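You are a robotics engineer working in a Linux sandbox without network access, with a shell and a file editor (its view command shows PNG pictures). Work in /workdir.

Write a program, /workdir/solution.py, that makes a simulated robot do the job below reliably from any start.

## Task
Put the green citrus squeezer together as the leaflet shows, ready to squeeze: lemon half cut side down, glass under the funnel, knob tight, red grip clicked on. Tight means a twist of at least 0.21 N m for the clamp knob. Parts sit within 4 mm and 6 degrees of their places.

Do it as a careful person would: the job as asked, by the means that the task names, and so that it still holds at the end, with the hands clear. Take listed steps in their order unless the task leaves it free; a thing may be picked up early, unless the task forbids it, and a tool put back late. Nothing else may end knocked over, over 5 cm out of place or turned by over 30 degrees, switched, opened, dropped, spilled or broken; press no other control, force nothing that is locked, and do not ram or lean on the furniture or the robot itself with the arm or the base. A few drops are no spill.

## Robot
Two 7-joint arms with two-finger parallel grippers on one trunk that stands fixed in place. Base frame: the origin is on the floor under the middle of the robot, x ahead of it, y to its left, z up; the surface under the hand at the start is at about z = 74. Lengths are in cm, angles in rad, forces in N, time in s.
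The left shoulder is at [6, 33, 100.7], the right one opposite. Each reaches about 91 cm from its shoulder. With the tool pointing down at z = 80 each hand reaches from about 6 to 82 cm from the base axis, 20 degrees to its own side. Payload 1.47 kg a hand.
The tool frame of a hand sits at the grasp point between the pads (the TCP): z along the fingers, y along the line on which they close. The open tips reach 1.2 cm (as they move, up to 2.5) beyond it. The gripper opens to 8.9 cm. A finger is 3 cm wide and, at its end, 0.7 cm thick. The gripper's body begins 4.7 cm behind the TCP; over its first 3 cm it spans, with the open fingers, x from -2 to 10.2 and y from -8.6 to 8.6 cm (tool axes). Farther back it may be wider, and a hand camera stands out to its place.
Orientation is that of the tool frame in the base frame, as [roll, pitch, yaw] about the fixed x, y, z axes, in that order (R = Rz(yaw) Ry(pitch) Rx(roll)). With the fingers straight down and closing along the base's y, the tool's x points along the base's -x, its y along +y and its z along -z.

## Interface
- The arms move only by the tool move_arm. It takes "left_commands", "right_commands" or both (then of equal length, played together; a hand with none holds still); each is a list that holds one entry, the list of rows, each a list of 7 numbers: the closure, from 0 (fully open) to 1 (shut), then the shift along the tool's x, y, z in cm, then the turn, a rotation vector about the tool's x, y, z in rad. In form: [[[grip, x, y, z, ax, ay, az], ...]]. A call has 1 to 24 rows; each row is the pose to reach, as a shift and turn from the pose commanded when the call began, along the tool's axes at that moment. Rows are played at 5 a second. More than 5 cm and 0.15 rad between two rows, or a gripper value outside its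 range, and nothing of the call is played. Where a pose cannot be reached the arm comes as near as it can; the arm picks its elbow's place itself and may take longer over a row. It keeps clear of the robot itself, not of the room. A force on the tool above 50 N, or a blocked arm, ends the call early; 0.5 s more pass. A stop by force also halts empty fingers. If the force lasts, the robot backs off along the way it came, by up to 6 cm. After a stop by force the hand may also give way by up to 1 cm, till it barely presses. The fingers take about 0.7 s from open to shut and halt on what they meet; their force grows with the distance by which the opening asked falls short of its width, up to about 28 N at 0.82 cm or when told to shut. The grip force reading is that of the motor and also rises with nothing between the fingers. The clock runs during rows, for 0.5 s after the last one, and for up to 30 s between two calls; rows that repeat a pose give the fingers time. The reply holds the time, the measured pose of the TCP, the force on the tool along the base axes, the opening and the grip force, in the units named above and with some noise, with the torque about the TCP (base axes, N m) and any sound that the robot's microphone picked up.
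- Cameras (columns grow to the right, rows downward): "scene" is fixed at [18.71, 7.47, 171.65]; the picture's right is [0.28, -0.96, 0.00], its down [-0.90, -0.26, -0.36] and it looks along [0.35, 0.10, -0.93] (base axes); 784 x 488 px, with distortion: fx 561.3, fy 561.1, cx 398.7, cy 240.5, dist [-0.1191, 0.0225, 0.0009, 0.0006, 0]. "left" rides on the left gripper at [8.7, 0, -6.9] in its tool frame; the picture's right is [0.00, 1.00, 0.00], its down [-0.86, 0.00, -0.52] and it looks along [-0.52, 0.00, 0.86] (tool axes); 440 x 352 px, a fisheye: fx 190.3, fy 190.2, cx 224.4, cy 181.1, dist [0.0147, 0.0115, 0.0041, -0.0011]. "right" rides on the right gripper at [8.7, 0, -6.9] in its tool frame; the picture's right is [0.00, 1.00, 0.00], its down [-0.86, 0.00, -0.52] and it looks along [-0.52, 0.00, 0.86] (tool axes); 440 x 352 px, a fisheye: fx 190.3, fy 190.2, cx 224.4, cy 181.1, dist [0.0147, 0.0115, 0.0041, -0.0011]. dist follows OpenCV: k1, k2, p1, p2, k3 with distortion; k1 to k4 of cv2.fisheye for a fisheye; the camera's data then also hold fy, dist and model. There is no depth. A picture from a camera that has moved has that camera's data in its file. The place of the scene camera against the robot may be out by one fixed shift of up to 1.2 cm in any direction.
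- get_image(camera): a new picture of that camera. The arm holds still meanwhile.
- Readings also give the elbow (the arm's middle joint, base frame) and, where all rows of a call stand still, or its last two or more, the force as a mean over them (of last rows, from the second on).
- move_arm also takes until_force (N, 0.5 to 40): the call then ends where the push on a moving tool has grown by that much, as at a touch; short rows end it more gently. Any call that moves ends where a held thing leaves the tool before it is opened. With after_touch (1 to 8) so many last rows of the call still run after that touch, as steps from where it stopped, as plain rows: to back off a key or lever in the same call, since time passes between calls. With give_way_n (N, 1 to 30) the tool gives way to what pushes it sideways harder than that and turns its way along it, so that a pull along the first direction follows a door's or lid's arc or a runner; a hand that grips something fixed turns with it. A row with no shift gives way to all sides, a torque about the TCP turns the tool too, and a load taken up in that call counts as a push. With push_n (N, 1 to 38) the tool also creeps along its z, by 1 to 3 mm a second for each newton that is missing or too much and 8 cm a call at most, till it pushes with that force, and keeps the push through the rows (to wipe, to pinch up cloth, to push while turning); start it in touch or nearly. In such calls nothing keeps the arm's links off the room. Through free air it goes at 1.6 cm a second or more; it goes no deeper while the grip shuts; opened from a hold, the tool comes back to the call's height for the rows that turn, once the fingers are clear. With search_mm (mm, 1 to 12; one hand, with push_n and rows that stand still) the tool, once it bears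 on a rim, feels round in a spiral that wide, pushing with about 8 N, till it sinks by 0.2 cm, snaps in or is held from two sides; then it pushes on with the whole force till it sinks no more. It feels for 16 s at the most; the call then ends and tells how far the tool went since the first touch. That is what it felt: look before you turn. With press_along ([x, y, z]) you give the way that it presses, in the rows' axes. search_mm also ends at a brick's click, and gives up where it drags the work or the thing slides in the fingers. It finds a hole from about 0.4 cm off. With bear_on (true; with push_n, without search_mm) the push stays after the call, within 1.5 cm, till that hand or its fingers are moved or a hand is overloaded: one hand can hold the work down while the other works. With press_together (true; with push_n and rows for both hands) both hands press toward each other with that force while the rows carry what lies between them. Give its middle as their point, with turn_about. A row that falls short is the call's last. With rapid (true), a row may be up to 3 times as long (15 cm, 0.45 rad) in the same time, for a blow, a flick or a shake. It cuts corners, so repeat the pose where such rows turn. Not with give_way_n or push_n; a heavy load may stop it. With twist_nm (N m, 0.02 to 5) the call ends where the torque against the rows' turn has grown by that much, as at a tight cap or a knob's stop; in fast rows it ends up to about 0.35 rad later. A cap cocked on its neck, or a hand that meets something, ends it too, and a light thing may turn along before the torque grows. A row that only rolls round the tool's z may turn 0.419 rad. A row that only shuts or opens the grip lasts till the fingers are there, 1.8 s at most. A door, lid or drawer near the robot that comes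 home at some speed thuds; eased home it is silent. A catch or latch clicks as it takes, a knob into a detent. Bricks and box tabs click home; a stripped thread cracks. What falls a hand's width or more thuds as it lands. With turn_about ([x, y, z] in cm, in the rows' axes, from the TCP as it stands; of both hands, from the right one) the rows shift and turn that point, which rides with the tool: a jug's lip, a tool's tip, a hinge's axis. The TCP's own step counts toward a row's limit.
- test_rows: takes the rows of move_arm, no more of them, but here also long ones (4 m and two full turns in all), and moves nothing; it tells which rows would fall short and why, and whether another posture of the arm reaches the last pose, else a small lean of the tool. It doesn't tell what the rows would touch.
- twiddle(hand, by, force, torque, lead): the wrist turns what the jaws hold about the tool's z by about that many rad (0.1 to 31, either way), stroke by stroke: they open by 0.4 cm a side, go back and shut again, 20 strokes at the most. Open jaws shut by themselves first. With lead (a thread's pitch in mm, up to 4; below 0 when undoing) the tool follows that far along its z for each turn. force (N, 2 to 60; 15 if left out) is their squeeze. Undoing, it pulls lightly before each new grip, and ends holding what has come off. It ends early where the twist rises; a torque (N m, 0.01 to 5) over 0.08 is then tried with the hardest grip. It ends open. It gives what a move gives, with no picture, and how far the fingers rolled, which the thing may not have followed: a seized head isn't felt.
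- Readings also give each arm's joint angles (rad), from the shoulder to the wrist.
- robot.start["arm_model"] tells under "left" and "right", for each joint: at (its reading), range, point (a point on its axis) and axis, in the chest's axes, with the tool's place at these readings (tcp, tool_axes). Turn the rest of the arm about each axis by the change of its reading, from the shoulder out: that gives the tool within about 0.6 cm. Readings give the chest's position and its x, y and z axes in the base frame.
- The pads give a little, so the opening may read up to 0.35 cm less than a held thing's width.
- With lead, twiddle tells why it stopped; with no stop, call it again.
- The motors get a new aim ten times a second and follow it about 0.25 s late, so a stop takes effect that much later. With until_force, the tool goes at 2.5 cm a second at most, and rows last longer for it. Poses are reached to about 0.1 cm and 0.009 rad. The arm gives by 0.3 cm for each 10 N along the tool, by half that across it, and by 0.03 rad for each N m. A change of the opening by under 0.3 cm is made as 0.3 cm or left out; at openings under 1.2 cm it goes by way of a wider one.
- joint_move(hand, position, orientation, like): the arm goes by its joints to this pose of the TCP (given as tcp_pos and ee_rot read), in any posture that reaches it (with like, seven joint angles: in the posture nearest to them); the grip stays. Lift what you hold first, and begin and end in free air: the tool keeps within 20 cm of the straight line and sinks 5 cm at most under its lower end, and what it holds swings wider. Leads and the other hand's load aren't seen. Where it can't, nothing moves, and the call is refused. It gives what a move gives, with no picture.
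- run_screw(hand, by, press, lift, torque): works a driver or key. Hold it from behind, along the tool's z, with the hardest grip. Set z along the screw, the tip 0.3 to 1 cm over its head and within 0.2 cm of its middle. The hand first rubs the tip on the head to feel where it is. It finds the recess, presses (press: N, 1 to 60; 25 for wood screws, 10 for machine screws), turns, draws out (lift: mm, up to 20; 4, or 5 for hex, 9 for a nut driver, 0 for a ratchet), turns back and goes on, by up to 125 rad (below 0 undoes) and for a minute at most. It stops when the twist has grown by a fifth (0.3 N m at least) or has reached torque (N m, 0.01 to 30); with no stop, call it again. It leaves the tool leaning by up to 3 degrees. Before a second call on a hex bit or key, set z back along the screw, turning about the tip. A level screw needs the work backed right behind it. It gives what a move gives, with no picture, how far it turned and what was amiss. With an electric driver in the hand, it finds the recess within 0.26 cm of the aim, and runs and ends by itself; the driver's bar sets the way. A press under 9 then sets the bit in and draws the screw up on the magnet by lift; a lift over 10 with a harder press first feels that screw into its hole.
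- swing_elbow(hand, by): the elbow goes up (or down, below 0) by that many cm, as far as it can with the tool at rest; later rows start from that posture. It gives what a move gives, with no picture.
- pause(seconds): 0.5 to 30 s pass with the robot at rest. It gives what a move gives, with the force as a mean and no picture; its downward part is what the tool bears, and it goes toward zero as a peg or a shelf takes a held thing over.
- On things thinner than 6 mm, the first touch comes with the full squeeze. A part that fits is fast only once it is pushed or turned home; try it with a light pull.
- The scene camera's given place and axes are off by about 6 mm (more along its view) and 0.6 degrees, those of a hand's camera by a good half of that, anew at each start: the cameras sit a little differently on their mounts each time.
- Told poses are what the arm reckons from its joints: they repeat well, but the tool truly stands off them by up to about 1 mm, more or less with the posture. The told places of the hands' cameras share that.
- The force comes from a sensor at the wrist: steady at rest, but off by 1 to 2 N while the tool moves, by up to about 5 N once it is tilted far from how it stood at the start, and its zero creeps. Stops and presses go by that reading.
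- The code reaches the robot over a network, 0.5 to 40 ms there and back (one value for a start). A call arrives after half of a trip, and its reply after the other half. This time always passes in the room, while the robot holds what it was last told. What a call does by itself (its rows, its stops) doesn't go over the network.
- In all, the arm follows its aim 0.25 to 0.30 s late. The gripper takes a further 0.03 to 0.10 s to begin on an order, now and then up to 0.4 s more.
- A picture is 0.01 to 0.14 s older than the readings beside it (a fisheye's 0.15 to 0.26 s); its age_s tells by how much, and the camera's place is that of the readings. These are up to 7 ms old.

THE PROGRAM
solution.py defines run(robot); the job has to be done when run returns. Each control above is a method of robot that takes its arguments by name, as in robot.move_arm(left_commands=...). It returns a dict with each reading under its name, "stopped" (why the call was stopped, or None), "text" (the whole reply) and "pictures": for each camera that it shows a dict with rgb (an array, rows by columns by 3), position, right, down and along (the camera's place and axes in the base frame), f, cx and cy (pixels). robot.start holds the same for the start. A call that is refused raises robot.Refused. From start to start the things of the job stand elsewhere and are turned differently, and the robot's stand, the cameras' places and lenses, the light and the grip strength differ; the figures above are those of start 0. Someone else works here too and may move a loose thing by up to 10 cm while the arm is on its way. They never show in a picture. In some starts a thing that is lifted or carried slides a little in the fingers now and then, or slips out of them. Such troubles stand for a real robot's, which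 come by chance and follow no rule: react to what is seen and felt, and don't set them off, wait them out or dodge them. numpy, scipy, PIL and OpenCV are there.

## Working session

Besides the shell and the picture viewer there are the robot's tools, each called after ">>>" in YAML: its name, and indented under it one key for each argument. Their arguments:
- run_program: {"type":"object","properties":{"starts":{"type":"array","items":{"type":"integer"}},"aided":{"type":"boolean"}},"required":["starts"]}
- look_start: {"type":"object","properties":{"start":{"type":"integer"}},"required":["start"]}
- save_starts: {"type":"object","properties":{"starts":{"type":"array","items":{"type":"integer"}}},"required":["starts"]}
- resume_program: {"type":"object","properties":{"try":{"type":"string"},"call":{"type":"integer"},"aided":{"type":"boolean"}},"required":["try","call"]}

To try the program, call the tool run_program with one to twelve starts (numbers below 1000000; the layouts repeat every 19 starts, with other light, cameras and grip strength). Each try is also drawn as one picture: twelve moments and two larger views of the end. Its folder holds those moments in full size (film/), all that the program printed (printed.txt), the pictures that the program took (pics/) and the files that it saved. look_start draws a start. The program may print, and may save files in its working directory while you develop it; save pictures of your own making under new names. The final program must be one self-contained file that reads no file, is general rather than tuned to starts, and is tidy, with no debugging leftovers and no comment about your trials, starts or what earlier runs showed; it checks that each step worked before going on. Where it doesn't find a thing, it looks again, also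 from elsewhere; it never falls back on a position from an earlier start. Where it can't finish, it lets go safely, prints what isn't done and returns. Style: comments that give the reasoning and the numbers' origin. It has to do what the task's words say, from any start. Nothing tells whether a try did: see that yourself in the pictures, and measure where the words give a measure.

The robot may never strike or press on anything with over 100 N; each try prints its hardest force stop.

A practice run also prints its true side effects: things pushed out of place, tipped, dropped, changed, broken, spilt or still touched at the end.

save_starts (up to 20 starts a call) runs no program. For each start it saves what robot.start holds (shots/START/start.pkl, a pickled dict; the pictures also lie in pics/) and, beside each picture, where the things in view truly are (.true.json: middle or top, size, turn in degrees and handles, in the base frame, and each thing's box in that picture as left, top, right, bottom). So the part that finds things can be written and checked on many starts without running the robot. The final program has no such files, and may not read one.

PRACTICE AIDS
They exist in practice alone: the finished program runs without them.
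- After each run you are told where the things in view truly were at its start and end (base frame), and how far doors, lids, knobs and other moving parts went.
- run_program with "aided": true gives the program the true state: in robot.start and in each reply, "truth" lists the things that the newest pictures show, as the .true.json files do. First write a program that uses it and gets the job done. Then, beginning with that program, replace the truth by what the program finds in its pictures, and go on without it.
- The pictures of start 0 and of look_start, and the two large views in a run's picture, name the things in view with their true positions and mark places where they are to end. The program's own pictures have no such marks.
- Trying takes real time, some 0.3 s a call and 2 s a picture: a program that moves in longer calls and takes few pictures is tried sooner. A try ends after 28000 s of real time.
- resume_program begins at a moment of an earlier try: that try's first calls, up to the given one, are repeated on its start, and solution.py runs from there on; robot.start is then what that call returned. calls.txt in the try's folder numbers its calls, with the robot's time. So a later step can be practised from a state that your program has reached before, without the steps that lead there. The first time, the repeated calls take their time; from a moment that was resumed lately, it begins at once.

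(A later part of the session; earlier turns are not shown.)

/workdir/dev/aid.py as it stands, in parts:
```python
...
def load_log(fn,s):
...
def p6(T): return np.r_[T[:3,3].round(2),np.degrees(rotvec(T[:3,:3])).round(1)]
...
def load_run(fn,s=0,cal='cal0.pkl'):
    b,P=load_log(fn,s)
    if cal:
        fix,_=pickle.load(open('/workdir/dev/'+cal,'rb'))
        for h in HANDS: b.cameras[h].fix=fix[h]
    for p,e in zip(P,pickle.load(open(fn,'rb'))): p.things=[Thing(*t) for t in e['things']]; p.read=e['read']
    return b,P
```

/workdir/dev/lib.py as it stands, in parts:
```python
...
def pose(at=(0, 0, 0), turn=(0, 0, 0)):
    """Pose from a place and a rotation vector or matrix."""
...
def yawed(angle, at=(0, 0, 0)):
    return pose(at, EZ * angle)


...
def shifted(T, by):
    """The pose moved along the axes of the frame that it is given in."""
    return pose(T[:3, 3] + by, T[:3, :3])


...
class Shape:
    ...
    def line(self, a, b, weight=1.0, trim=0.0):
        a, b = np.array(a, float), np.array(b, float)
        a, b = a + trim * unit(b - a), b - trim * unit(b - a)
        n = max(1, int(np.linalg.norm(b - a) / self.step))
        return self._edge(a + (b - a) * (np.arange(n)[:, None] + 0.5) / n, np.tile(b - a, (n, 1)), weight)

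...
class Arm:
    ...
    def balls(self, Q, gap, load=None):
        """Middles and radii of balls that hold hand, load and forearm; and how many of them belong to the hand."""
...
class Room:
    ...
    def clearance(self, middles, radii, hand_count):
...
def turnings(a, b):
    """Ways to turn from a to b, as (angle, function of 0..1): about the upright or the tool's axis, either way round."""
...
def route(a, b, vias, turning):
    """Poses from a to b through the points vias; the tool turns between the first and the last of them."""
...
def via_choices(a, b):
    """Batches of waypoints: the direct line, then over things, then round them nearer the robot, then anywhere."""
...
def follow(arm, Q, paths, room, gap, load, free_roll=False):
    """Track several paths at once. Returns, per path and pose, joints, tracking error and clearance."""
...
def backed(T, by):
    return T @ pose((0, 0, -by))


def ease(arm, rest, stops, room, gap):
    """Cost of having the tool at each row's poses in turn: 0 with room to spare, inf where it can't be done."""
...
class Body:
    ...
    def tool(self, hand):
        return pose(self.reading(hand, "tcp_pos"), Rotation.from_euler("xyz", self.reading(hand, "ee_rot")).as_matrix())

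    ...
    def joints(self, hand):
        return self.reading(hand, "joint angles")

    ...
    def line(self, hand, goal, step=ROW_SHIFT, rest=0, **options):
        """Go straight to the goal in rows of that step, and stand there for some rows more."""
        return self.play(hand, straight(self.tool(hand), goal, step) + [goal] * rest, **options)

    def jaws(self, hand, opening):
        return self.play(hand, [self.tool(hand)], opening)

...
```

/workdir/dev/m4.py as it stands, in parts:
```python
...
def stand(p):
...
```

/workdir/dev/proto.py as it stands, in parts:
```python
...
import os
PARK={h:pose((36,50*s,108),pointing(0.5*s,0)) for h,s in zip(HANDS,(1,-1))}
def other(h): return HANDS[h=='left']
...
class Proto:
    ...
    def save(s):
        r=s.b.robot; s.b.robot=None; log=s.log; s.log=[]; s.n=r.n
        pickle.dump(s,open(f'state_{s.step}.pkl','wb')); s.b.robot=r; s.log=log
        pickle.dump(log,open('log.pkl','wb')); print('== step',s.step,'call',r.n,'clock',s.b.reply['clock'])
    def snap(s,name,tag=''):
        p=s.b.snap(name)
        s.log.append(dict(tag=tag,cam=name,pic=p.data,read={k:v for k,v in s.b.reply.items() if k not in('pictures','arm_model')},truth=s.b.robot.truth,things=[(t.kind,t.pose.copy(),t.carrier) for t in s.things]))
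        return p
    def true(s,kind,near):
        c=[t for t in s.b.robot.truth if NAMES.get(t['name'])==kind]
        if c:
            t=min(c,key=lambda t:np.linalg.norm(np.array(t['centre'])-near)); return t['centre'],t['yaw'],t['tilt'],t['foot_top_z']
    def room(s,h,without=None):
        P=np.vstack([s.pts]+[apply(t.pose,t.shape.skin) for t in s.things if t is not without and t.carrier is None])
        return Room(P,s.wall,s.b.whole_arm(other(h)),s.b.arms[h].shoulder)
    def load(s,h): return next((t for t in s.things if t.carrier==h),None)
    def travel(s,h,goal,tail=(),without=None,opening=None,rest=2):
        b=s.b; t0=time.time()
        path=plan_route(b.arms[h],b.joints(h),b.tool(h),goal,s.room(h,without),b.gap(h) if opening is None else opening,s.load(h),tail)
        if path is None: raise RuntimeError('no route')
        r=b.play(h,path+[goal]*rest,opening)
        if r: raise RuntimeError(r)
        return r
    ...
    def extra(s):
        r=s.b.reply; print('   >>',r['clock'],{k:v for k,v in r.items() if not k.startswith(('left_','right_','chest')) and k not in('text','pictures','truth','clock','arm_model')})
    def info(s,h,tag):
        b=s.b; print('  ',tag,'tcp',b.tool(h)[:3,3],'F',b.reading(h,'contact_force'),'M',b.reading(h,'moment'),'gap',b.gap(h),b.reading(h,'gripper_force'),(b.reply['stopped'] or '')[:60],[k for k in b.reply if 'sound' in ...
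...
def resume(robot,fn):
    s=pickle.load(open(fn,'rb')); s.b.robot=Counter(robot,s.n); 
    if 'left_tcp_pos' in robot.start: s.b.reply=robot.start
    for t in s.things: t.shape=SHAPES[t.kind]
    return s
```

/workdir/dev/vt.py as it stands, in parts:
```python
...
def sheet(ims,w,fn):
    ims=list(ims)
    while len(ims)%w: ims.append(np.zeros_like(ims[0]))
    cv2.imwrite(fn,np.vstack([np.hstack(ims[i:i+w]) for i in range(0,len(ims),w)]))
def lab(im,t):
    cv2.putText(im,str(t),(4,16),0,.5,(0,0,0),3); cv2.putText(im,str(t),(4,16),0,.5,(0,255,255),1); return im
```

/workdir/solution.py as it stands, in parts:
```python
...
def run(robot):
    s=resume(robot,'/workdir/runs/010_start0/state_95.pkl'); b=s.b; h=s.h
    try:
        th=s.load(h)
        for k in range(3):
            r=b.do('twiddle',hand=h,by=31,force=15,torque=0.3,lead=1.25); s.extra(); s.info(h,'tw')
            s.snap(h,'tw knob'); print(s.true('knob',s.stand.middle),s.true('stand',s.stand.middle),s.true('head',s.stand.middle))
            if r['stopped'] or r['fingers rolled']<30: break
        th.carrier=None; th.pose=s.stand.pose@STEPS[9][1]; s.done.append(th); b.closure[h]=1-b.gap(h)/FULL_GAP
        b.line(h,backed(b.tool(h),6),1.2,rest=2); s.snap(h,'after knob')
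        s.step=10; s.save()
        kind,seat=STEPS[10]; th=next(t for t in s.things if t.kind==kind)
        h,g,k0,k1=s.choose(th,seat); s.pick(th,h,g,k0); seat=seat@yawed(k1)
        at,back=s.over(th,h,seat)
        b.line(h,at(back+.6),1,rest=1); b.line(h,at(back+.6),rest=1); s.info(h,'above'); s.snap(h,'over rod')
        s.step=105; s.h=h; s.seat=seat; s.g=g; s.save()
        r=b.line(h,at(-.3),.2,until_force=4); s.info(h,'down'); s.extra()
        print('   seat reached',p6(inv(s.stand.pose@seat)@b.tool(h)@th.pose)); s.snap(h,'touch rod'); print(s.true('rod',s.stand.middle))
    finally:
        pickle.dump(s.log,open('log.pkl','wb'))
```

>>> resume_program:
  try: "010_start0"
  call: 196
  aided: true

```text
start 0: the program crashed; ended at 393 s after 4 calls; force stops 0; side effects: none; picture: runs/011_start0/film.png
truly, at the start (base frame, cm): squeezer stand middle [57.6, 10.0, 85.8], turned -87.0 degrees; drip dish middle [40.8, 22.4, 74.7], turned 119.0 degrees; juice glass middle [38.8, 44.5, 76.8], turned 64.0 degrees; spacer sleeve middle [66.4, 32.8, 76.4], turned 38.0 degrees; spacer sleeve middle [49.8, 21.1, 76.4], turned -106.0 degrees; funnel bracket middle [52.4, 47.2, 74.9], turned 87.0 degrees; juice funnel middle [57.9, 34.1, 76.2], turned -44.0 degrees; round strainer middle [36.4, -17.1, 74.8], turned 117.0 degrees; small lemon half middle [45.3, -11.2, 75.7], turned 104.0 degrees; squeezer head middle [53.2, -2.5, 78.1], turned -95.0 degrees; lever rod middle [60.6, -15.5, 74.7], turned 69.0 degrees; clamp knob middle [40.6, 2.9, 75.0], turned 63.0 degrees; lever grip middle [66.3, -5.0, 75.2], turned 137.0 degrees
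truly, at the end (base frame, cm): squeezer stand middle [57.7, 9.9, 85.8], turned -87.0 degrees; drip dish middle [56.1, 9.7, 76.1], turned -179.0 degrees; juice glass middle [56.2, 9.8, 78.5], turned 77.0 degrees; spacer sleeve middle [62.4, 10.2, 81.2], turned -118.0 degrees; spacer sleeve middle [62.3, 10.2, 87.8], turned 34.0 degrees; funnel bracket middle [58.0, 9.9, 84.4], turned -87.0 degrees; juice funnel middle [56.1, 9.8, 84.2], turned -147.0 degrees; round strainer middle [56.1, 9.8, 86.6], turned -87.0 degrees; small lemon half middle [56.3, 9.8, 87.7], turned 92.0 degrees; squeezer head middle [58.5, 9.4, 94.3], turned -87.0 degrees; lever rod middle [60.6, -15.5, 74.7], turned 69.0 degrees; clamp knob middle [62.3, 10.2, 97.6], turned -25.0 degrees; lever grip middle [66.3, -5.0, 75.2], turned 137.0 degrees; citrus squeezer leaflet middle [85.2, 17.1, 87.3], turned -90.0 degrees; cup deck middle [55.7, -60.8, 75.7], turned -90.0 degrees
   >> 390.6 {'stopped': None, 'fingers rolled': 19.024, 'strokes': 7}
   tw tcp [62.32 10.29 99.39] F [0.1 0.6 0.1] M [-0.08  0.    0.01] gap 4.73 0.0  [] 
([62.3, 10.2, 97.6], -25.0, 0, [96.6, 98.6]) ([57.7, 9.9, 85.8], -87.0, 0, [74.0, 97.7]) ([58.5, 9.4, 94.3], -87.0, 1, [90.2, 98.5])
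== step 10 call 200 clock 392.6
rod choice 0.28 right 7 0 4.71
Traceback (most recent call last):
  File "solution.py", line 15, in run
    h,g,k0,k1=s.choose(th,seat); s.pick(th,h,g,k0); seat=seat@yawed(k1)
                                 ~~~~~~^^^^^^^^^^^
  File "/workdir/dev/proto.py", line 63, in pick
    b=s.b; s.park(other(h)); th.pose=th.pose@yawed(spin)
           ~~~~~~^^^^^^^^^^
  File "/workdir/dev/proto.py", line 46, in park
    if np.linalg.norm(s.b.tool(h)[:3,3]-PARK[h][:3,3])>1: s.travel(h,PARK[h],rest=0)
                                                          ~~~~~~~~^^^^^^^^^^^^^^^^^^
  File "/workdir/dev/proto.py", line 41, in travel
    if path is None: raise RuntimeError('no route')
                     ^^^^^^^^^^^^^^^^^^^^^^^^^^^^^^
RuntimeError: no route
```

```bash
cd /workdir; cat runs/011_start0/printed.txt | cut -c1-420
```

```text
   >> 390.6 {'stopped': None, 'fingers rolled': 19.024, 'strokes': 7}
   tw tcp [62.32 10.29 99.39] F [0.1 0.6 0.1] M [-0.08  0.    0.01] gap 4.73 0.0  [] 
([62.3, 10.2, 97.6], -25.0, 0, [96.6, 98.6]) ([57.7, 9.9, 85.8], -87.0, 0, [74.0, 97.7]) ([58.5, 9.4, 94.3], -87.0, 1, [90.2, 98.5])
== step 10 call 200 clock 392.6
rod choice 0.28 right 7 0 4.71
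Traceback (most recent call last):
  File "solution.py", line 15, in run
    h,g,k0,k1=s.choose(th,seat); s.pick(th,h,g,k0); seat=seat@yawed(k1)
                                 ~~~~~~^^^^^^^^^^^
  File "/workdir/dev/proto.py", line 63, in pick
    b=s.b; s.park(other(h)); th.pose=th.pose@yawed(spin)
           ~~~~~~^^^^^^^^^^
  File "/workdir/dev/proto.py", line 46, in park
    if np.linalg.norm(s.b.tool(h)[:3,3]-PARK[h][:3,3])>1: s.travel(h,PARK[h],rest=0)
                                                          ~~~~~~~~^^^^^^^^^^^^^^^^^^
  File "/workdir/dev/proto.py", line 41, in travel
    if path is None: raise RuntimeError('no route')
                     ^^^^^^^^^^^^^^^^^^^^^^^^^^^^^^
RuntimeError: no route
```

```bash
cd /workdir/dev; cat > t4.py <<'E'
from proto import *
s=pickle.load(open('/workdir/runs/011_start0/state_10.pkl','rb')); b=s.b; h='left'
print(b.joints(h),p6(b.tool(h)),b.gap(h)); arm=b.arms[h]; room=s.room(h); q=b.joints(h)
print(room.clearance(*arm.balls(q[None],b.gap(h))),arm.room(q))
a=b.tool(h); g=PARK[h]; ways=turnings(a,g)
for batch in list(via_choices(a,g))[:1]:
    paths=[route(a,g,v,w) for v in batch for w in ways]
    J,E,C=follow(arm,np.tile(q,(len(paths),1)),paths,room,b.gap(h),None)
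    for i,p in enumerate(paths): print(len(p),E[i].max(),C[i].min(),arm.room(J[i]).min(),J[i,-1])
print(pickle.load(open('/workdir/runs/011_start0/log.pkl','rb'))[0]['read']['text'][-200:])
E
python t4.py
```

```text
[ 0.009  0.543  0.586  1.133 -0.286  1.538 -2.763] [ 62.28  10.3  105.43  13.8  179.2   -0.6 ] 4.73
[3.] 0.2913300000000003
16 0.14457138633398323 3.0 0.020000000000000018 [-0.17  -0.472 -0.265  2.148 -0.12   1.452 -3.034]
44 49.79742200159798 -9.0 0.020000000000000018 [ 2.951  0.47   2.892  2.149 -0.113  1.451 -3.034]
18 0.15303941861752188 3.0 0.020000000000000018 [-0.17  -0.472 -0.265  2.148 -0.12   1.452 -3.034]
46 49.09047187169 -9.0 0.020000000000000018 [ 2.955  0.47   2.889  2.149 -0.114  1.451 -3.034]
20 0.17233563996880022 3.0 0.020000000000000018 [-0.164 -0.473 -0.269  2.148 -0.122  1.452 -3.032]
48 49.97196647770409 -9.0 0.020000000000000018 [ 2.938  0.468  2.902  2.149 -0.108  1.45  -3.034]
, 2.126, -0.408, 1.55, -2.738]
right_elbow: [-5.5, -43.0, 126.31]
chest position: [-0.02, 0.01, 100.7]
chest axes: [[1.0, 0.0, 0.0], [0.0, 1.0, 0.0], [0.0, 0.0, 1.0]]
fingers rolled: 19.024
strokes: 7
```

```bash
cd /workdir/dev; sed -i 's/pointing(0.5\*s,0)/pointing(-1.0*s,0)/' proto.py; sed -i "s/if r\['stopped'\] or r\['fingers rolled'\]<30: break/print(r['text'][-150:])\n            if r['stopped'] or r['fingers rolled']<17 or len(r)>len(n0): break/; s/        th=s.load(h)/        th=s.load(h); n0=None/; s/s.extra(); s.info(h,'tw')/s.extra(); s.info(h,'tw'); n0=n0 or r/" ../solution.py; sed -n 1,14p ../solution.py
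```

```text
import sys; sys.path.insert(0,'/workdir/dev')
from proto import *
def run(robot):
    s=resume(robot,'/workdir/runs/010_start0/state_95.pkl'); b=s.b; h=s.h
    try:
        th=s.load(h); n0=None
        for k in range(3):
            r=b.do('twiddle',hand=h,by=31,force=15,torque=0.3,lead=1.25); s.extra(); s.info(h,'tw'); n0=n0 or r
            s.snap(h,'tw knob'); print(s.true('knob',s.stand.middle),s.true('stand',s.stand.middle),s.true('head',s.stand.middle))
            print(r['text'][-150:])
            if r['stopped'] or r['fingers rolled']<17 or len(r)>len(n0): break
        th.carrier=None; th.pose=s.stand.pose@STEPS[9][1]; s.done.append(th); b.closure[h]=1-b.gap(h)/FULL_GAP
        b.line(h,backed(b.tool(h),6),1.2,rest=2); s.snap(h,'after knob')
        s.step=10; s.save()
```

>>> resume_program:
  try: "010_start0"
  call: 196
  aided: true

```text
start 0: the program ran to its end; ended at 496 s after 27 calls; force stops 0; side effects: squeezer lever is still touched; picture: runs/012_start0/film.png
truly, at the start (base frame, cm): squeezer stand middle [57.6, 10.0, 85.8], turned -87.0 degrees; drip dish middle [40.8, 22.4, 74.7], turned 119.0 degrees; juice glass middle [38.8, 44.5, 76.8], turned 64.0 degrees; spacer sleeve middle [66.4, 32.8, 76.4], turned 38.0 degrees; spacer sleeve middle [49.8, 21.1, 76.4], turned -106.0 degrees; funnel bracket middle [52.4, 47.2, 74.9], turned 87.0 degrees; juice funnel middle [57.9, 34.1, 76.2], turned -44.0 degrees; round strainer middle [36.4, -17.1, 74.8], turned 117.0 degrees; small lemon half middle [45.3, -11.2, 75.7], turned 104.0 degrees; squeezer head middle [53.2, -2.5, 78.1], turned -95.0 degrees; lever rod middle [60.6, -15.5, 74.7], turned 69.0 degrees; clamp knob middle [40.6, 2.9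, 75.0], turned 63.0 degrees; lever grip middle [66.3, -5.0, 75.2], turned 137.0 degrees
truly, at the end (base frame, cm): squeezer stand middle [57.7, 9.9, 85.8], turned -87.0 degrees; drip dish middle [56.1, 9.8, 76.1], turned -179.0 degrees; juice glass middle [56.2, 9.9, 78.5], turned 77.0 degrees; spacer sleeve middle [62.3, 10.2, 87.8], turned 35.0 degrees; funnel bracket middle [58.0, 9.9, 84.4], turned -87.0 degrees; juice funnel middle [56.1, 9.8, 84.3], turned -147.0 degrees; round strainer middle [56.1, 9.8, 86.6], turned -87.0 degrees; small lemon half middle [56.3, 9.8, 87.7], turned 92.0 degrees; squeezer head middle [58.5, 9.4, 94.3], turned -87.0 degrees; lever rod middle [59.9, 7.0, 101.1], turned 92.0 degrees; clamp knob middle [62.3, 10.2, 97.3], turned 156.0 degrees; lever grip middle [66.3, -5.0, 75.2], turned 137.0 degrees; citrus squeezer leaflet middle [85.2, 17.1, 87.3], turned -90.0 degrees; crank knob middle [41.2, 60.5, 75.6], turned -90.0 degrees; crown nut middle [50.2, 60.5, 74.8], turned -90.0 degrees; mill paddle middle [40.2, 71.0, 78.7], turned -90.0 degrees
  >> 389.8 {'stopped': None, 'fingers rolled': 19.024, 'strokes': 7}
   tw tcp [62.3  10.25 99.46] F [0.1 0.6 0.2] M [-0.08  0.01  0.01] gap 4.73 0.1  [] 
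([62.3, 10.2, 97.6], -25.0, 0, [96.6, 98.6]) ([57.7, 9.9, 85.8], -87.0, 0, [74.0, 97.7]) ([58.5, 9.4, 94.3], -87.0, 1, [90.2, 98.5])
 -43.01, 126.3]
chest position: [-0.02, 0.01, 100.7]
chest axes: [[1.0, 0.0, 0.0], [0.0, 1.0, 0.0], [0.0, 0.0, 1.0]]
fingers rolled: 19.024
strokes: 7
   >> 451.9 {'stopped': None, 'fingers rolled': 15.708, 'strokes': 6}
   tw tcp [62.25 10.27 99.16] F [-0.3  0.8  0.5] M [-0.11 -0.04  0.01] gap 4.73 0.0  [] 
([62.3, 10.2, 97.3], 156.0, 0, [96.3, 98.3]) ([57.7, 9.9, 85.8], -87.0, 0, [74.0, 97.7]) ([58.5, 9.4, 94.3], -87.0, 1, [90.1, 98.5])
 -43.01, 126.3]
chest position: [-0.02, 0.01, 100.7]
chest axes: [[1.0, 0.0, 0.0], [0.0, 1.0, 0.0], [0.0, 0.0, 1.0]]
fingers rolled: 15.708
strokes: 6
== step 10 call 202 clock 453.9
rod choice 0.28 right 7 0 4.71
   hover 0.52 [-0.053  0.047  0.01   0.    -0.    -0.008] ([60.6, -15.5, 74.7], 69.0, 92, [73.8, 75.7])
   closed tcp [ 59.84 -17.22  76.61] F [-0.3  0.7 -0.5] M [-0.11  0.01  0.01] gap 1.01 28.3  [] 
   centred -0.05 [-0.08  0.   -0.02  0.   -0.1   0.3 ]
   inhand 0.57 [ 0.097  0.006 -0.151 -0.003  0.007 -0.002] ([60.5, -15.5, 74.7], 73.0, 92, [73.8, 75.7])
   lifted tcp [ 59.87 -17.2   80.66] F [-0.3  0.9 -1.6] M [-0.15 -0.04  0.01] gap 1.01 27.4  [] 
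   inhand 0.54 [ 0.011  0.003 -0.157 -0.002  0.022  0.001] ([60.5, -15.5, 78.7], 73.0, 92, [77.8, 79.7])
   inhand 0.59 [ 0.025  0.007 -0.217 -0.002  0.028 -0.003] ([61.1, 7.2, 104.4], 92.0, 20, [98.6, 110.3])
   stand 0.0 [0. 0. 0. 0. 0. 0.] ([57.7, 9.9, 85.8], -87.0, 0, [74.0, 97.7])
   above tcp [ 61.46   5.14 105.25] F [-0.9 -1.1 -1.2] M [ 0.   -0.11 -0.19] gap 1.01 27.7  [] 
== step 105 call 221 clock 491.8
   down tcp [ 60.55   5.03 102.7 ] F [ 0.2 -1.1 -0.4] M [ 0.02 -0.15 -0.19] gap 1.01 27.8 stopped in row 17 (right hand): the force on the tool change [] 
   >> 495.7 {'stopped': "stopped in row 17 (right hand): the force on the tool changed by as much as was asked; the commanded pose now lies on the row's line, as far along as the tool got", "right joints allow a turn about the tool's z of": [4.887, -1.047], 'stopped in row 17 (right hand)': "the force on the tool changed by as much as was asked; the commanded pose now lies on the row's line, as far along as the tool got"}
   seat reached [-0.05 -0.    1.07 -0.1  -0.1   0.1 ]
([59.9, 7.0, 101.1], 92.0, 20, [95.2, 106.9])
```

```bash
cd /workdir; cat runs/012_start0/printed.txt | cut -c1-420
```

```text
   >> 389.8 {'stopped': None, 'fingers rolled': 19.024, 'strokes': 7}
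   tw tcp [62.3  10.25 99.46] F [0.1 0.6 0.2] M [-0.08  0.01  0.01] gap 4.73 0.1  [] 
([62.3, 10.2, 97.6], -25.0, 0, [96.6, 98.6]) ([57.7, 9.9, 85.8], -87.0, 0, [74.0, 97.7]) ([58.5, 9.4, 94.3], -87.0, 1, [90.2, 98.5])
 -43.01, 126.3]
chest position: [-0.02, 0.01, 100.7]
chest axes: [[1.0, 0.0, 0.0], [0.0, 1.0, 0.0], [0.0, 0.0, 1.0]]
fingers rolled: 19.024
strokes: 7
   >> 451.9 {'stopped': None, 'fingers rolled': 15.708, 'strokes': 6}
   tw tcp [62.25 10.27 99.16] F [-0.3  0.8  0.5] M [-0.11 -0.04  0.01] gap 4.73 0.0  [] 
([62.3, 10.2, 97.3], 156.0, 0, [96.3, 98.3]) ([57.7, 9.9, 85.8], -87.0, 0, [74.0, 97.7]) ([58.5, 9.4, 94.3], -87.0, 1, [90.1, 98.5])
 -43.01, 126.3]
chest position: [-0.02, 0.01, 100.7]
chest axes: [[1.0, 0.0, 0.0], [0.0, 1.0, 0.0], [0.0, 0.0, 1.0]]
fingers rolled: 15.708
strokes: 6
== step 10 call 202 clock 453.9
rod choice 0.28 right 7 0 4.71
   hover 0.52 [-0.053  0.047  0.01   0.    -0.    -0.008] ([60.6, -15.5, 74.7], 69.0, 92, [73.8, 75.7])
   closed tcp [ 59.84 -17.22  76.61] F [-0.3  0.7 -0.5] M [-0.11  0.01  0.01] gap 1.01 28.3  [] 
   centred -0.05 [-0.08  0.   -0.02  0.   -0.1   0.3 ]
   inhand 0.57 [ 0.097  0.006 -0.151 -0.003  0.007 -0.002] ([60.5, -15.5, 74.7], 73.0, 92, [73.8, 75.7])
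   lifted tcp [ 59.87 -17.2   80.66] F [-0.3  0.9 -1.6] M [-0.15 -0.04  0.01] gap 1.01 27.4  [] 
   inhand 0.54 [ 0.011  0.003 -0.157 -0.002  0.022  0.001] ([60.5, -15.5, 78.7], 73.0, 92, [77.8, 79.7])
   inhand 0.59 [ 0.025  0.007 -0.217 -0.002  0.028 -0.003] ([61.1, 7.2, 104.4], 92.0, 20, [98.6, 110.3])
   stand 0.0 [0. 0. 0. 0. 0. 0.] ([57.7, 9.9, 85.8], -87.0, 0, [74.0, 97.7])
   above tcp [ 61.46   5.14 105.25] F [-0.9 -1.1 -1.2] M [ 0.   -0.11 -0.19] gap 1.01 27.7  [] 
== step 105 call 221 clock 491.8
   down tcp [ 60.55   5.03 102.7 ] F [ 0.2 -1.1 -0.4] M [ 0.02 -0.15 -0.19] gap 1.01 27.8 stopped in row 17 (right hand): the force on the tool change [] 
   >> 495.7 {'stopped': "stopped in row 17 (right hand): the force on the tool changed by as much as was asked; the commanded pose now lies on the row's line, as far along as the tool got", "right joints allow a turn about the tool's z of": [4.887, -1.047], 'stopped in row 17 (right hand)': "the force on the tool changed by as much as was asked; the commanded pose now lies on the row's line, as far along as the tool 
   seat reached [-0.05 -0.    1.07 -0.1  -0.1   0.1 ]
([59.9, 7.0, 101.1], 92.0, 20, [95.2, 106.9])
```

```bash
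cd /workdir/dev; cat > t5.py <<'E'
from aid import *
b,P=load_log('/workdir/runs/005_start11/log.pkl',11)
print(len(P),[(p.camera.name,p.tag) for p in P])
ims=[lab(cv2.resize(np.ascontiguousarray(p.rgb[...,::-1]),(440,352)),i) for i,p in enumerate(P)]
sheet(ims,4,'/workdir/v/a.png')
b,P=load_run('/workdir/runs/012_start0/log.pkl')
sheet([lab(cv2.resize(np.ascontiguousarray(p.rgb[...,::-1]),None,fx=1.3,fy=1.3,interpolation=cv2.INTER_CUBIC),p.tag) for p in P[1:]],3,'/workdir/v/b.png')
E
python t5.py
```

```text
13 [('right', ''), ('right', (82.5, -20.9, 94)), ('right', (79.7, -20.9, 87)), ('right', (76.9, -20.9, 80)), ('right', (82.5, -12.9, 94)), ('right', (79.7, -12.9, 87)), ('right', (76.9, -12.9, 80)), ('right', (82.5, -4.9, 94)), ('right', (79.7, -4.9, 87)), ('right', (76.9, -4.9, 80)), ('left', (82.5, 11.1, 94)), ('left', (79.7, 11.1, 87)), ('left', (76.9, 11.1, 80))]
```

View /workdir/v/a.png

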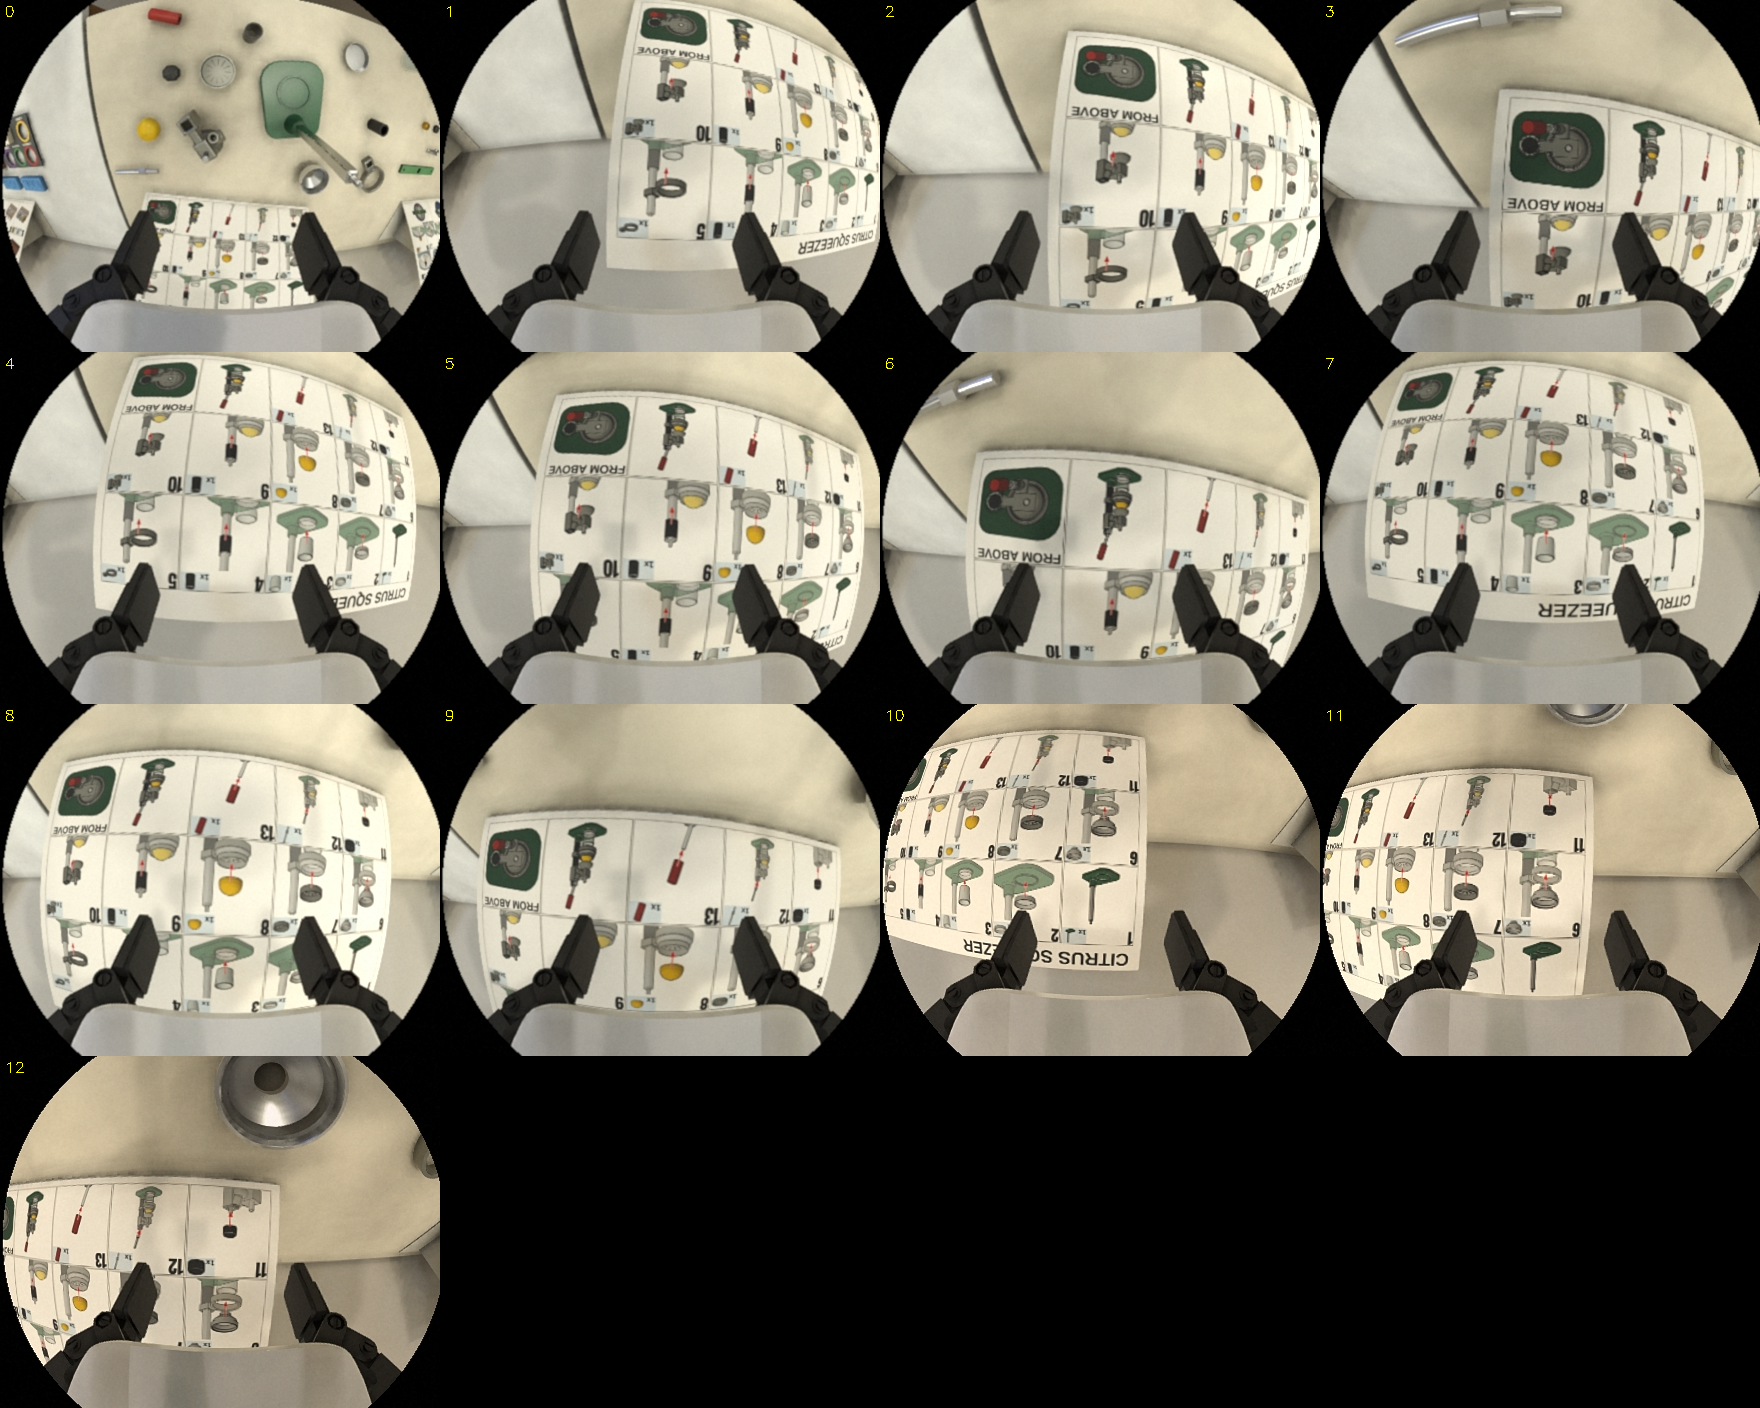

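View /workdir/v/b.png

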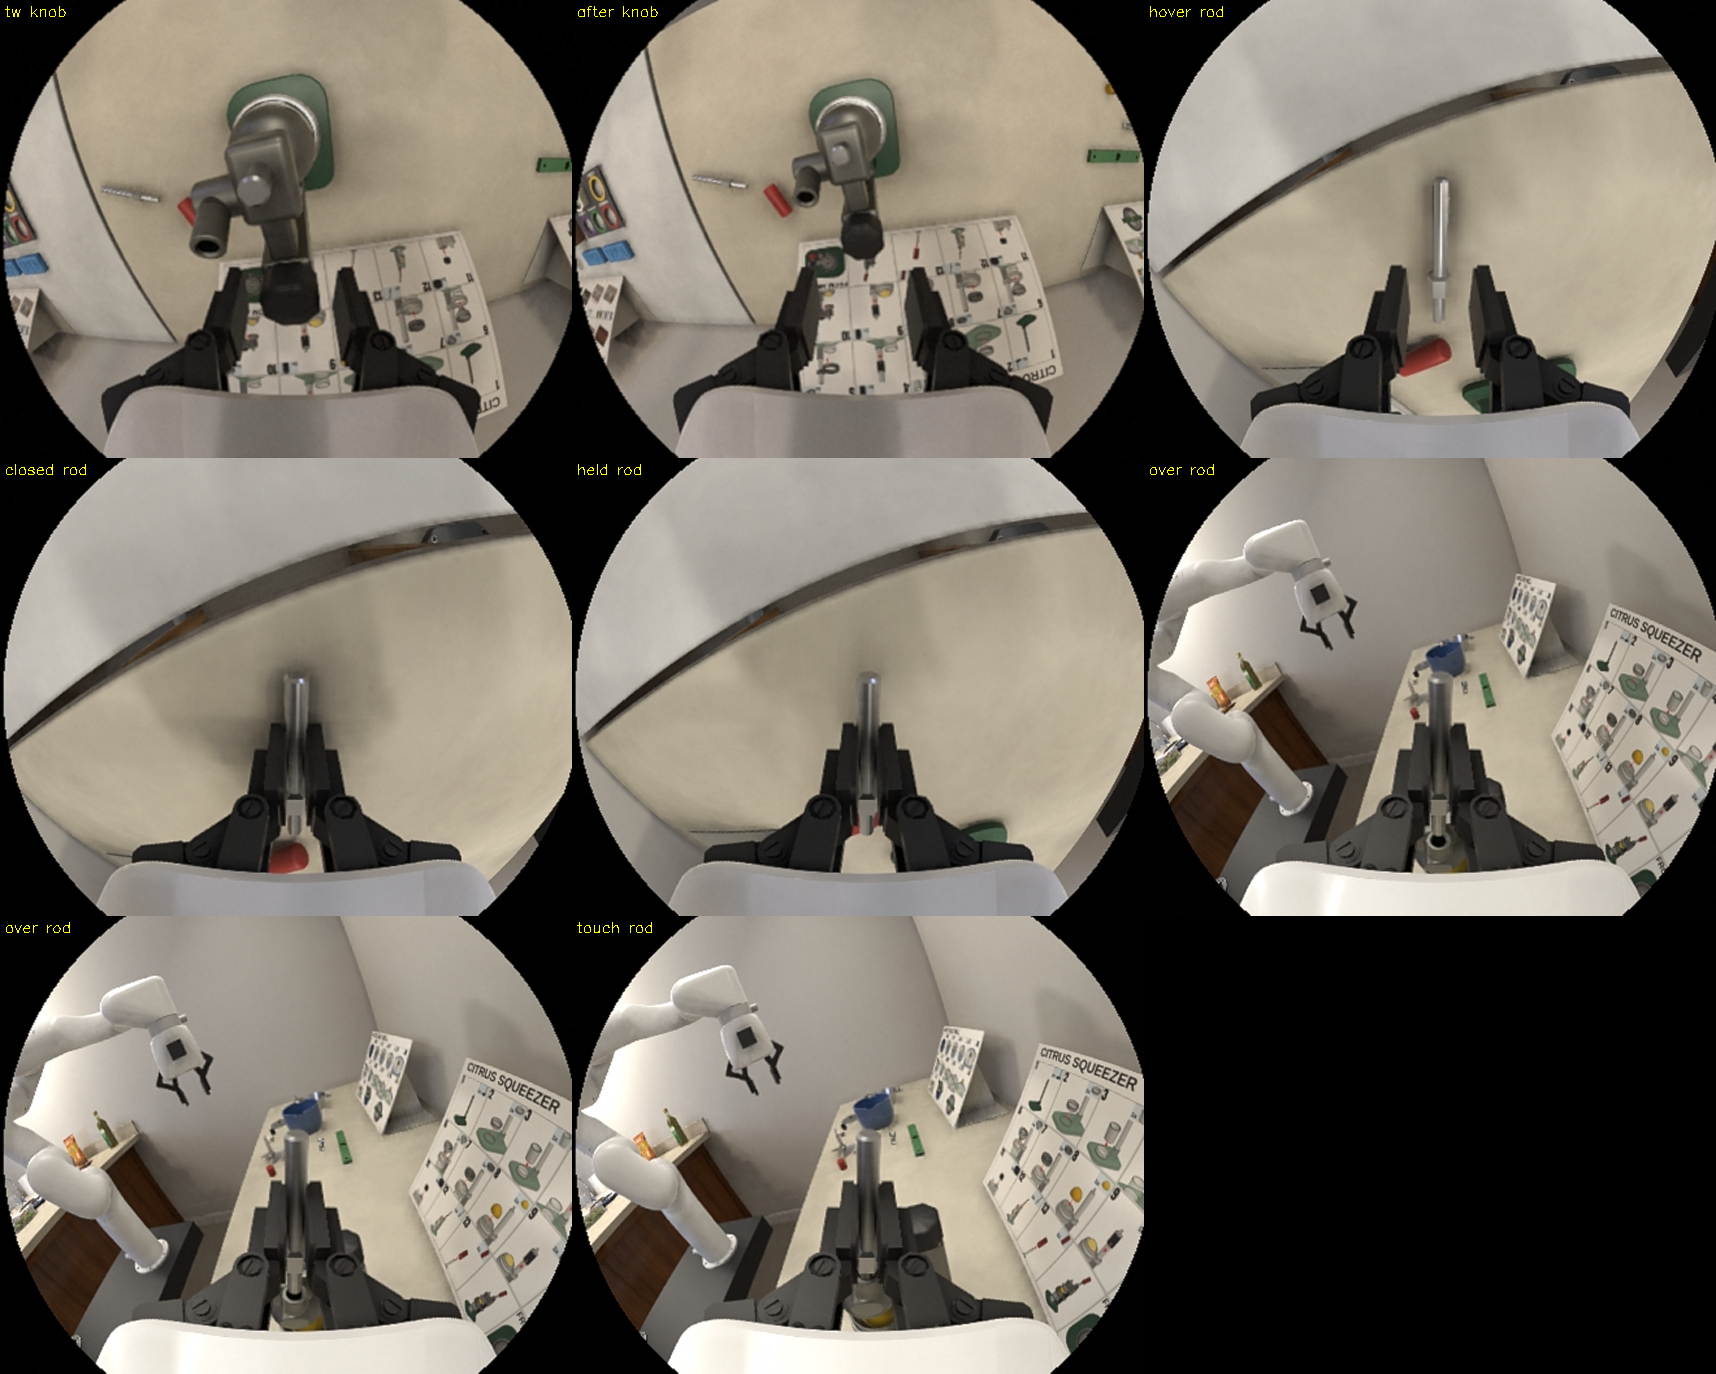

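```bash
cd /workdir/dev; cat > ../solution.py <<'E'
import sys; sys.path.insert(0,'/workdir/dev')
from proto import *
def run(robot):
    s=resume(robot,'/workdir/runs/012_start0/state_105.pkl'); b=s.b; h=s.h; seat=s.seat
    try:
        th=s.load(h); at=lambda d: s.stand.pose@seat@pose((0,0,d))@inv(th.pose)
        for F in (4,8,14):
            r=b.line(h,at(-.3),.15,until_force=F); s.info(h,'down')
            print('   seat reached',p6(inv(s.stand.pose@seat)@b.tool(h)@th.pose)); s.snap(h,'touch rod'); print(s.true('rod',s.stand.middle),s.true('stand',s.stand.middle))
        b.jaws(h,3.5); th.pose=b.tool(h)@th.pose; th.carrier=None; s.done.append(th)
        b.line(h,backed(b.tool(h),5),1.2,rest=2); s.snap(h,'after rod'); print(s.true('rod',s.stand.middle))
        b.line(h,shifted(b.tool(h),-7*EZ),1.2,rest=2); s.snap(h,'after rod'); b.line(h,shifted(b.tool(h),7*EZ),1.2)
        s.step=11; s.save()
        # from the top, along the axis
        top=th.pose@pose((0,0,ROD_LENGTH-1.5+2.4),EX*np.pi)
        c=ease(b.arms[h],s.rest[h],[[top@yawed(k),backed(top@yawed(k),5)] for k in ROUND],s.room(h,th),3); print(c)
        g=top@yawed(ROUND[c.argmin()])
        s.travel(h,backed(g,5),opening=3.5); s.snap(h,'top rod'); b.line(h,g,.7,until_force=4); s.info(h,'top')
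        for k in range(2):
            b.do('twiddle',hand=h,by=6.28,force=15,torque=0.1,lead=1.5); s.extra(); s.info(h,'tw'); s.snap(h,'tw rod'); print(s.true('rod',s.stand.middle))
    finally:
        pickle.dump(s.log,open('log.pkl','wb'))
E
```

```text
(no output)
```

>>> resume_program:
  try: "012_start0"
  call: 221
  aided: true

```text
start 0: the program crashed; ended at 508 s after 12 calls; force stops 0; side effects: none; picture: runs/013_start0/film.png
truly, at the start (base frame, cm): squeezer stand middle [57.6, 10.0, 85.8], turned -87.0 degrees; drip dish middle [40.8, 22.4, 74.7], turned 119.0 degrees; juice glass middle [38.8, 44.5, 76.8], turned 64.0 degrees; spacer sleeve middle [66.4, 32.8, 76.4], turned 38.0 degrees; spacer sleeve middle [49.8, 21.1, 76.4], turned -106.0 degrees; funnel bracket middle [52.4, 47.2, 74.9], turned 87.0 degrees; juice funnel middle [57.9, 34.1, 76.2], turned -44.0 degrees; round strainer middle [36.4, -17.1, 74.8], turned 117.0 degrees; small lemon half middle [45.3, -11.2, 75.7], turned 104.0 degrees; squeezer head middle [53.2, -2.5, 78.1], turned -95.0 degrees; lever rod middle [60.6, -15.5, 74.7], turned 69.0 degrees; clamp knob middle [40.6, 2.9, 75.0], turned 63.0 degrees; lever grip middle [66.3, -5.0, 75.2], turned 137.0 degrees
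truly, at the end (base frame, cm): squeezer stand middle [57.7, 9.9, 85.8], turned -87.0 degrees; drip dish middle [56.1, 9.8, 76.1], turned -179.0 degrees; juice glass middle [56.2, 9.9, 78.5], turned 77.0 degrees; spacer sleeve middle [62.4, 10.2, 81.2], turned -118.0 degrees; spacer sleeve middle [62.3, 10.2, 87.8], turned 35.0 degrees; funnel bracket middle [58.0, 9.9, 84.4], turned -87.0 degrees; juice funnel middle [56.1, 9.8, 84.3], turned -147.0 degrees; round strainer middle [56.1, 9.8, 86.7], turned -87.0 degrees; small lemon half middle [56.4, 9.8, 87.8], turned 93.0 degrees; squeezer head middle [58.5, 9.4, 94.3], turned -87.0 degrees; lever rod middle [60.0, 7.0, 101.0], turned 98.0 degrees; clamp knob middle [62.3, 10.2, 97.3], turned 156.0 degrees; lever grip middle [66.3, -5.0, 75.2], turned 137.0 degrees; crank knob middle [41.2, 60.5, 75.6], turned -90.0 degrees; citrus squeezer leaflet middle [85.2, 17.1, 87.3], turned -90.0 degrees; crown nut middle [50.2, 60.5, 74.8], turned -90.0 degrees
   down tcp [ 60.56   5.02 102.68] F [-0.2 -1.1 -0.2] M [-0.03 -0.13 -0.16] gap 1.01 27.9 stopped in row 22 (right hand): the force on the tool change [] 
   seat reached [-0.03  0.01  1.06  0.1  -0.3   0.  ]
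([59.9, 7.1, 101.1], 92.0, 20, [95.2, 106.9]) ([57.7, 9.9, 85.8], -87.0, 0, [74.0, 97.7])
   down tcp [ 60.54   4.97 102.66] F [ 0.  -1.5  0.4] M [-0.03 -0.12 -0.14] gap 1.01 27.9 stopped in row 6 (right hand): the force on the tool changed [] 
   seat reached [-0.07 -0.02  1.04 -0.2  -0.4  -0.  ]
([59.9, 7.0, 101.1], 92.0, 20, [95.2, 106.9]) ([57.7, 9.9, 85.8], -87.0, 0, [74.0, 97.7])
   down tcp [ 60.55   5.   102.65] F [ 0.4 -1.3  0.3] M [ 0.03 -0.18 -0.25] gap 1.01 28.2 stopped in row 9 (right hand): the force on the tool changed [] 
   seat reached [-0.06 -0.02  1.02 -0.1  -0.3  -0.1 ]
([59.9, 7.0, 101.1], 92.0, 20, [95.2, 106.9]) ([57.7, 9.9, 85.8], -87.0, 0, [74.0, 97.7])
([60.0, 7.0, 101.0], 98.0, 21, [95.2, 106.8])
== step 11 call 233 clock 508.0
[inf inf inf inf inf inf inf inf inf inf inf inf inf inf inf inf inf inf inf inf inf inf inf inf]
Traceback (most recent call last):
  File "solution.py", line 18, in run
    s.travel(h,backed(g,5),opening=3.5); s.snap(h,'top rod'); b.line(h,g,.7,until_force=4); s.info(h,'top')
    ~~~~~~~~^^^^^^^^^^^^^^^^^^^^^^^^^^^
  File "/workdir/dev/proto.py", line 41, in travel
    if path is None: raise RuntimeError('no route')
                     ^^^^^^^^^^^^^^^^^^^^^^^^^^^^^^
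RuntimeError: no route
```

```bash
cd /workdir; cat runs/013_start0/printed.txt | cut -c1-320; cd dev; cat > t6.py <<'E'
from aid import *
import sys
b,P=load_run(f'/workdir/runs/{sys.argv[1]}/log.pkl',cal=None)
sel=eval(sys.argv[2]) if len(sys.argv)>2 else range(len(P))
sheet([lab(cv2.resize(np.ascontiguousarray(P[i].rgb[...,::-1]),(528,422),interpolation=cv2.INTER_CUBIC),f'{i} {P[i].tag}') for i in sel],3,'/workdir/v/b.png')
E
python t6.py 013_start0 'range(2,len(P))'
```

```text
   down tcp [ 60.56   5.02 102.68] F [-0.2 -1.1 -0.2] M [-0.03 -0.13 -0.16] gap 1.01 27.9 stopped in row 22 (right hand): the force on the tool change [] 
   seat reached [-0.03  0.01  1.06  0.1  -0.3   0.  ]
([59.9, 7.1, 101.1], 92.0, 20, [95.2, 106.9]) ([57.7, 9.9, 85.8], -87.0, 0, [74.0, 97.7])
   down tcp [ 60.54   4.97 102.66] F [ 0.  -1.5  0.4] M [-0.03 -0.12 -0.14] gap 1.01 27.9 stopped in row 6 (right hand): the force on the tool changed [] 
   seat reached [-0.07 -0.02  1.04 -0.2  -0.4  -0.  ]
([59.9, 7.0, 101.1], 92.0, 20, [95.2, 106.9]) ([57.7, 9.9, 85.8], -87.0, 0, [74.0, 97.7])
   down tcp [ 60.55   5.   102.65] F [ 0.4 -1.3  0.3] M [ 0.03 -0.18 -0.25] gap 1.01 28.2 stopped in row 9 (right hand): the force on the tool changed [] 
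   seat reached [-0.06 -0.02  1.02 -0.1  -0.3  -0.1 ]
([59.9, 7.0, 101.1], 92.0, 20, [95.2, 106.9]) ([57.7, 9.9, 85.8], -87.0, 0, [74.0, 97.7])
([60.0, 7.0, 101.0], 98.0, 21, [95.2, 106.8])
== step 11 call 233 clock 508.0
[inf inf inf inf inf inf inf inf inf inf inf inf inf inf inf inf inf inf inf inf inf inf inf inf]
Traceback (most recent call last):
  File "solution.py", line 18, in run
    s.travel(h,backed(g,5),opening=3.5); s.snap(h,'top rod'); b.line(h,g,.7,until_force=4); s.info(h,'top')
    ~~~~~~~~^^^^^^^^^^^^^^^^^^^^^^^^^^^
  File "/workdir/dev/proto.py", line 41, in travel
    if path is None: raise RuntimeError('no route')
                     ^^^^^^^^^^^^^^^^^^^^^^^^^^^^^^
RuntimeError: no route
```

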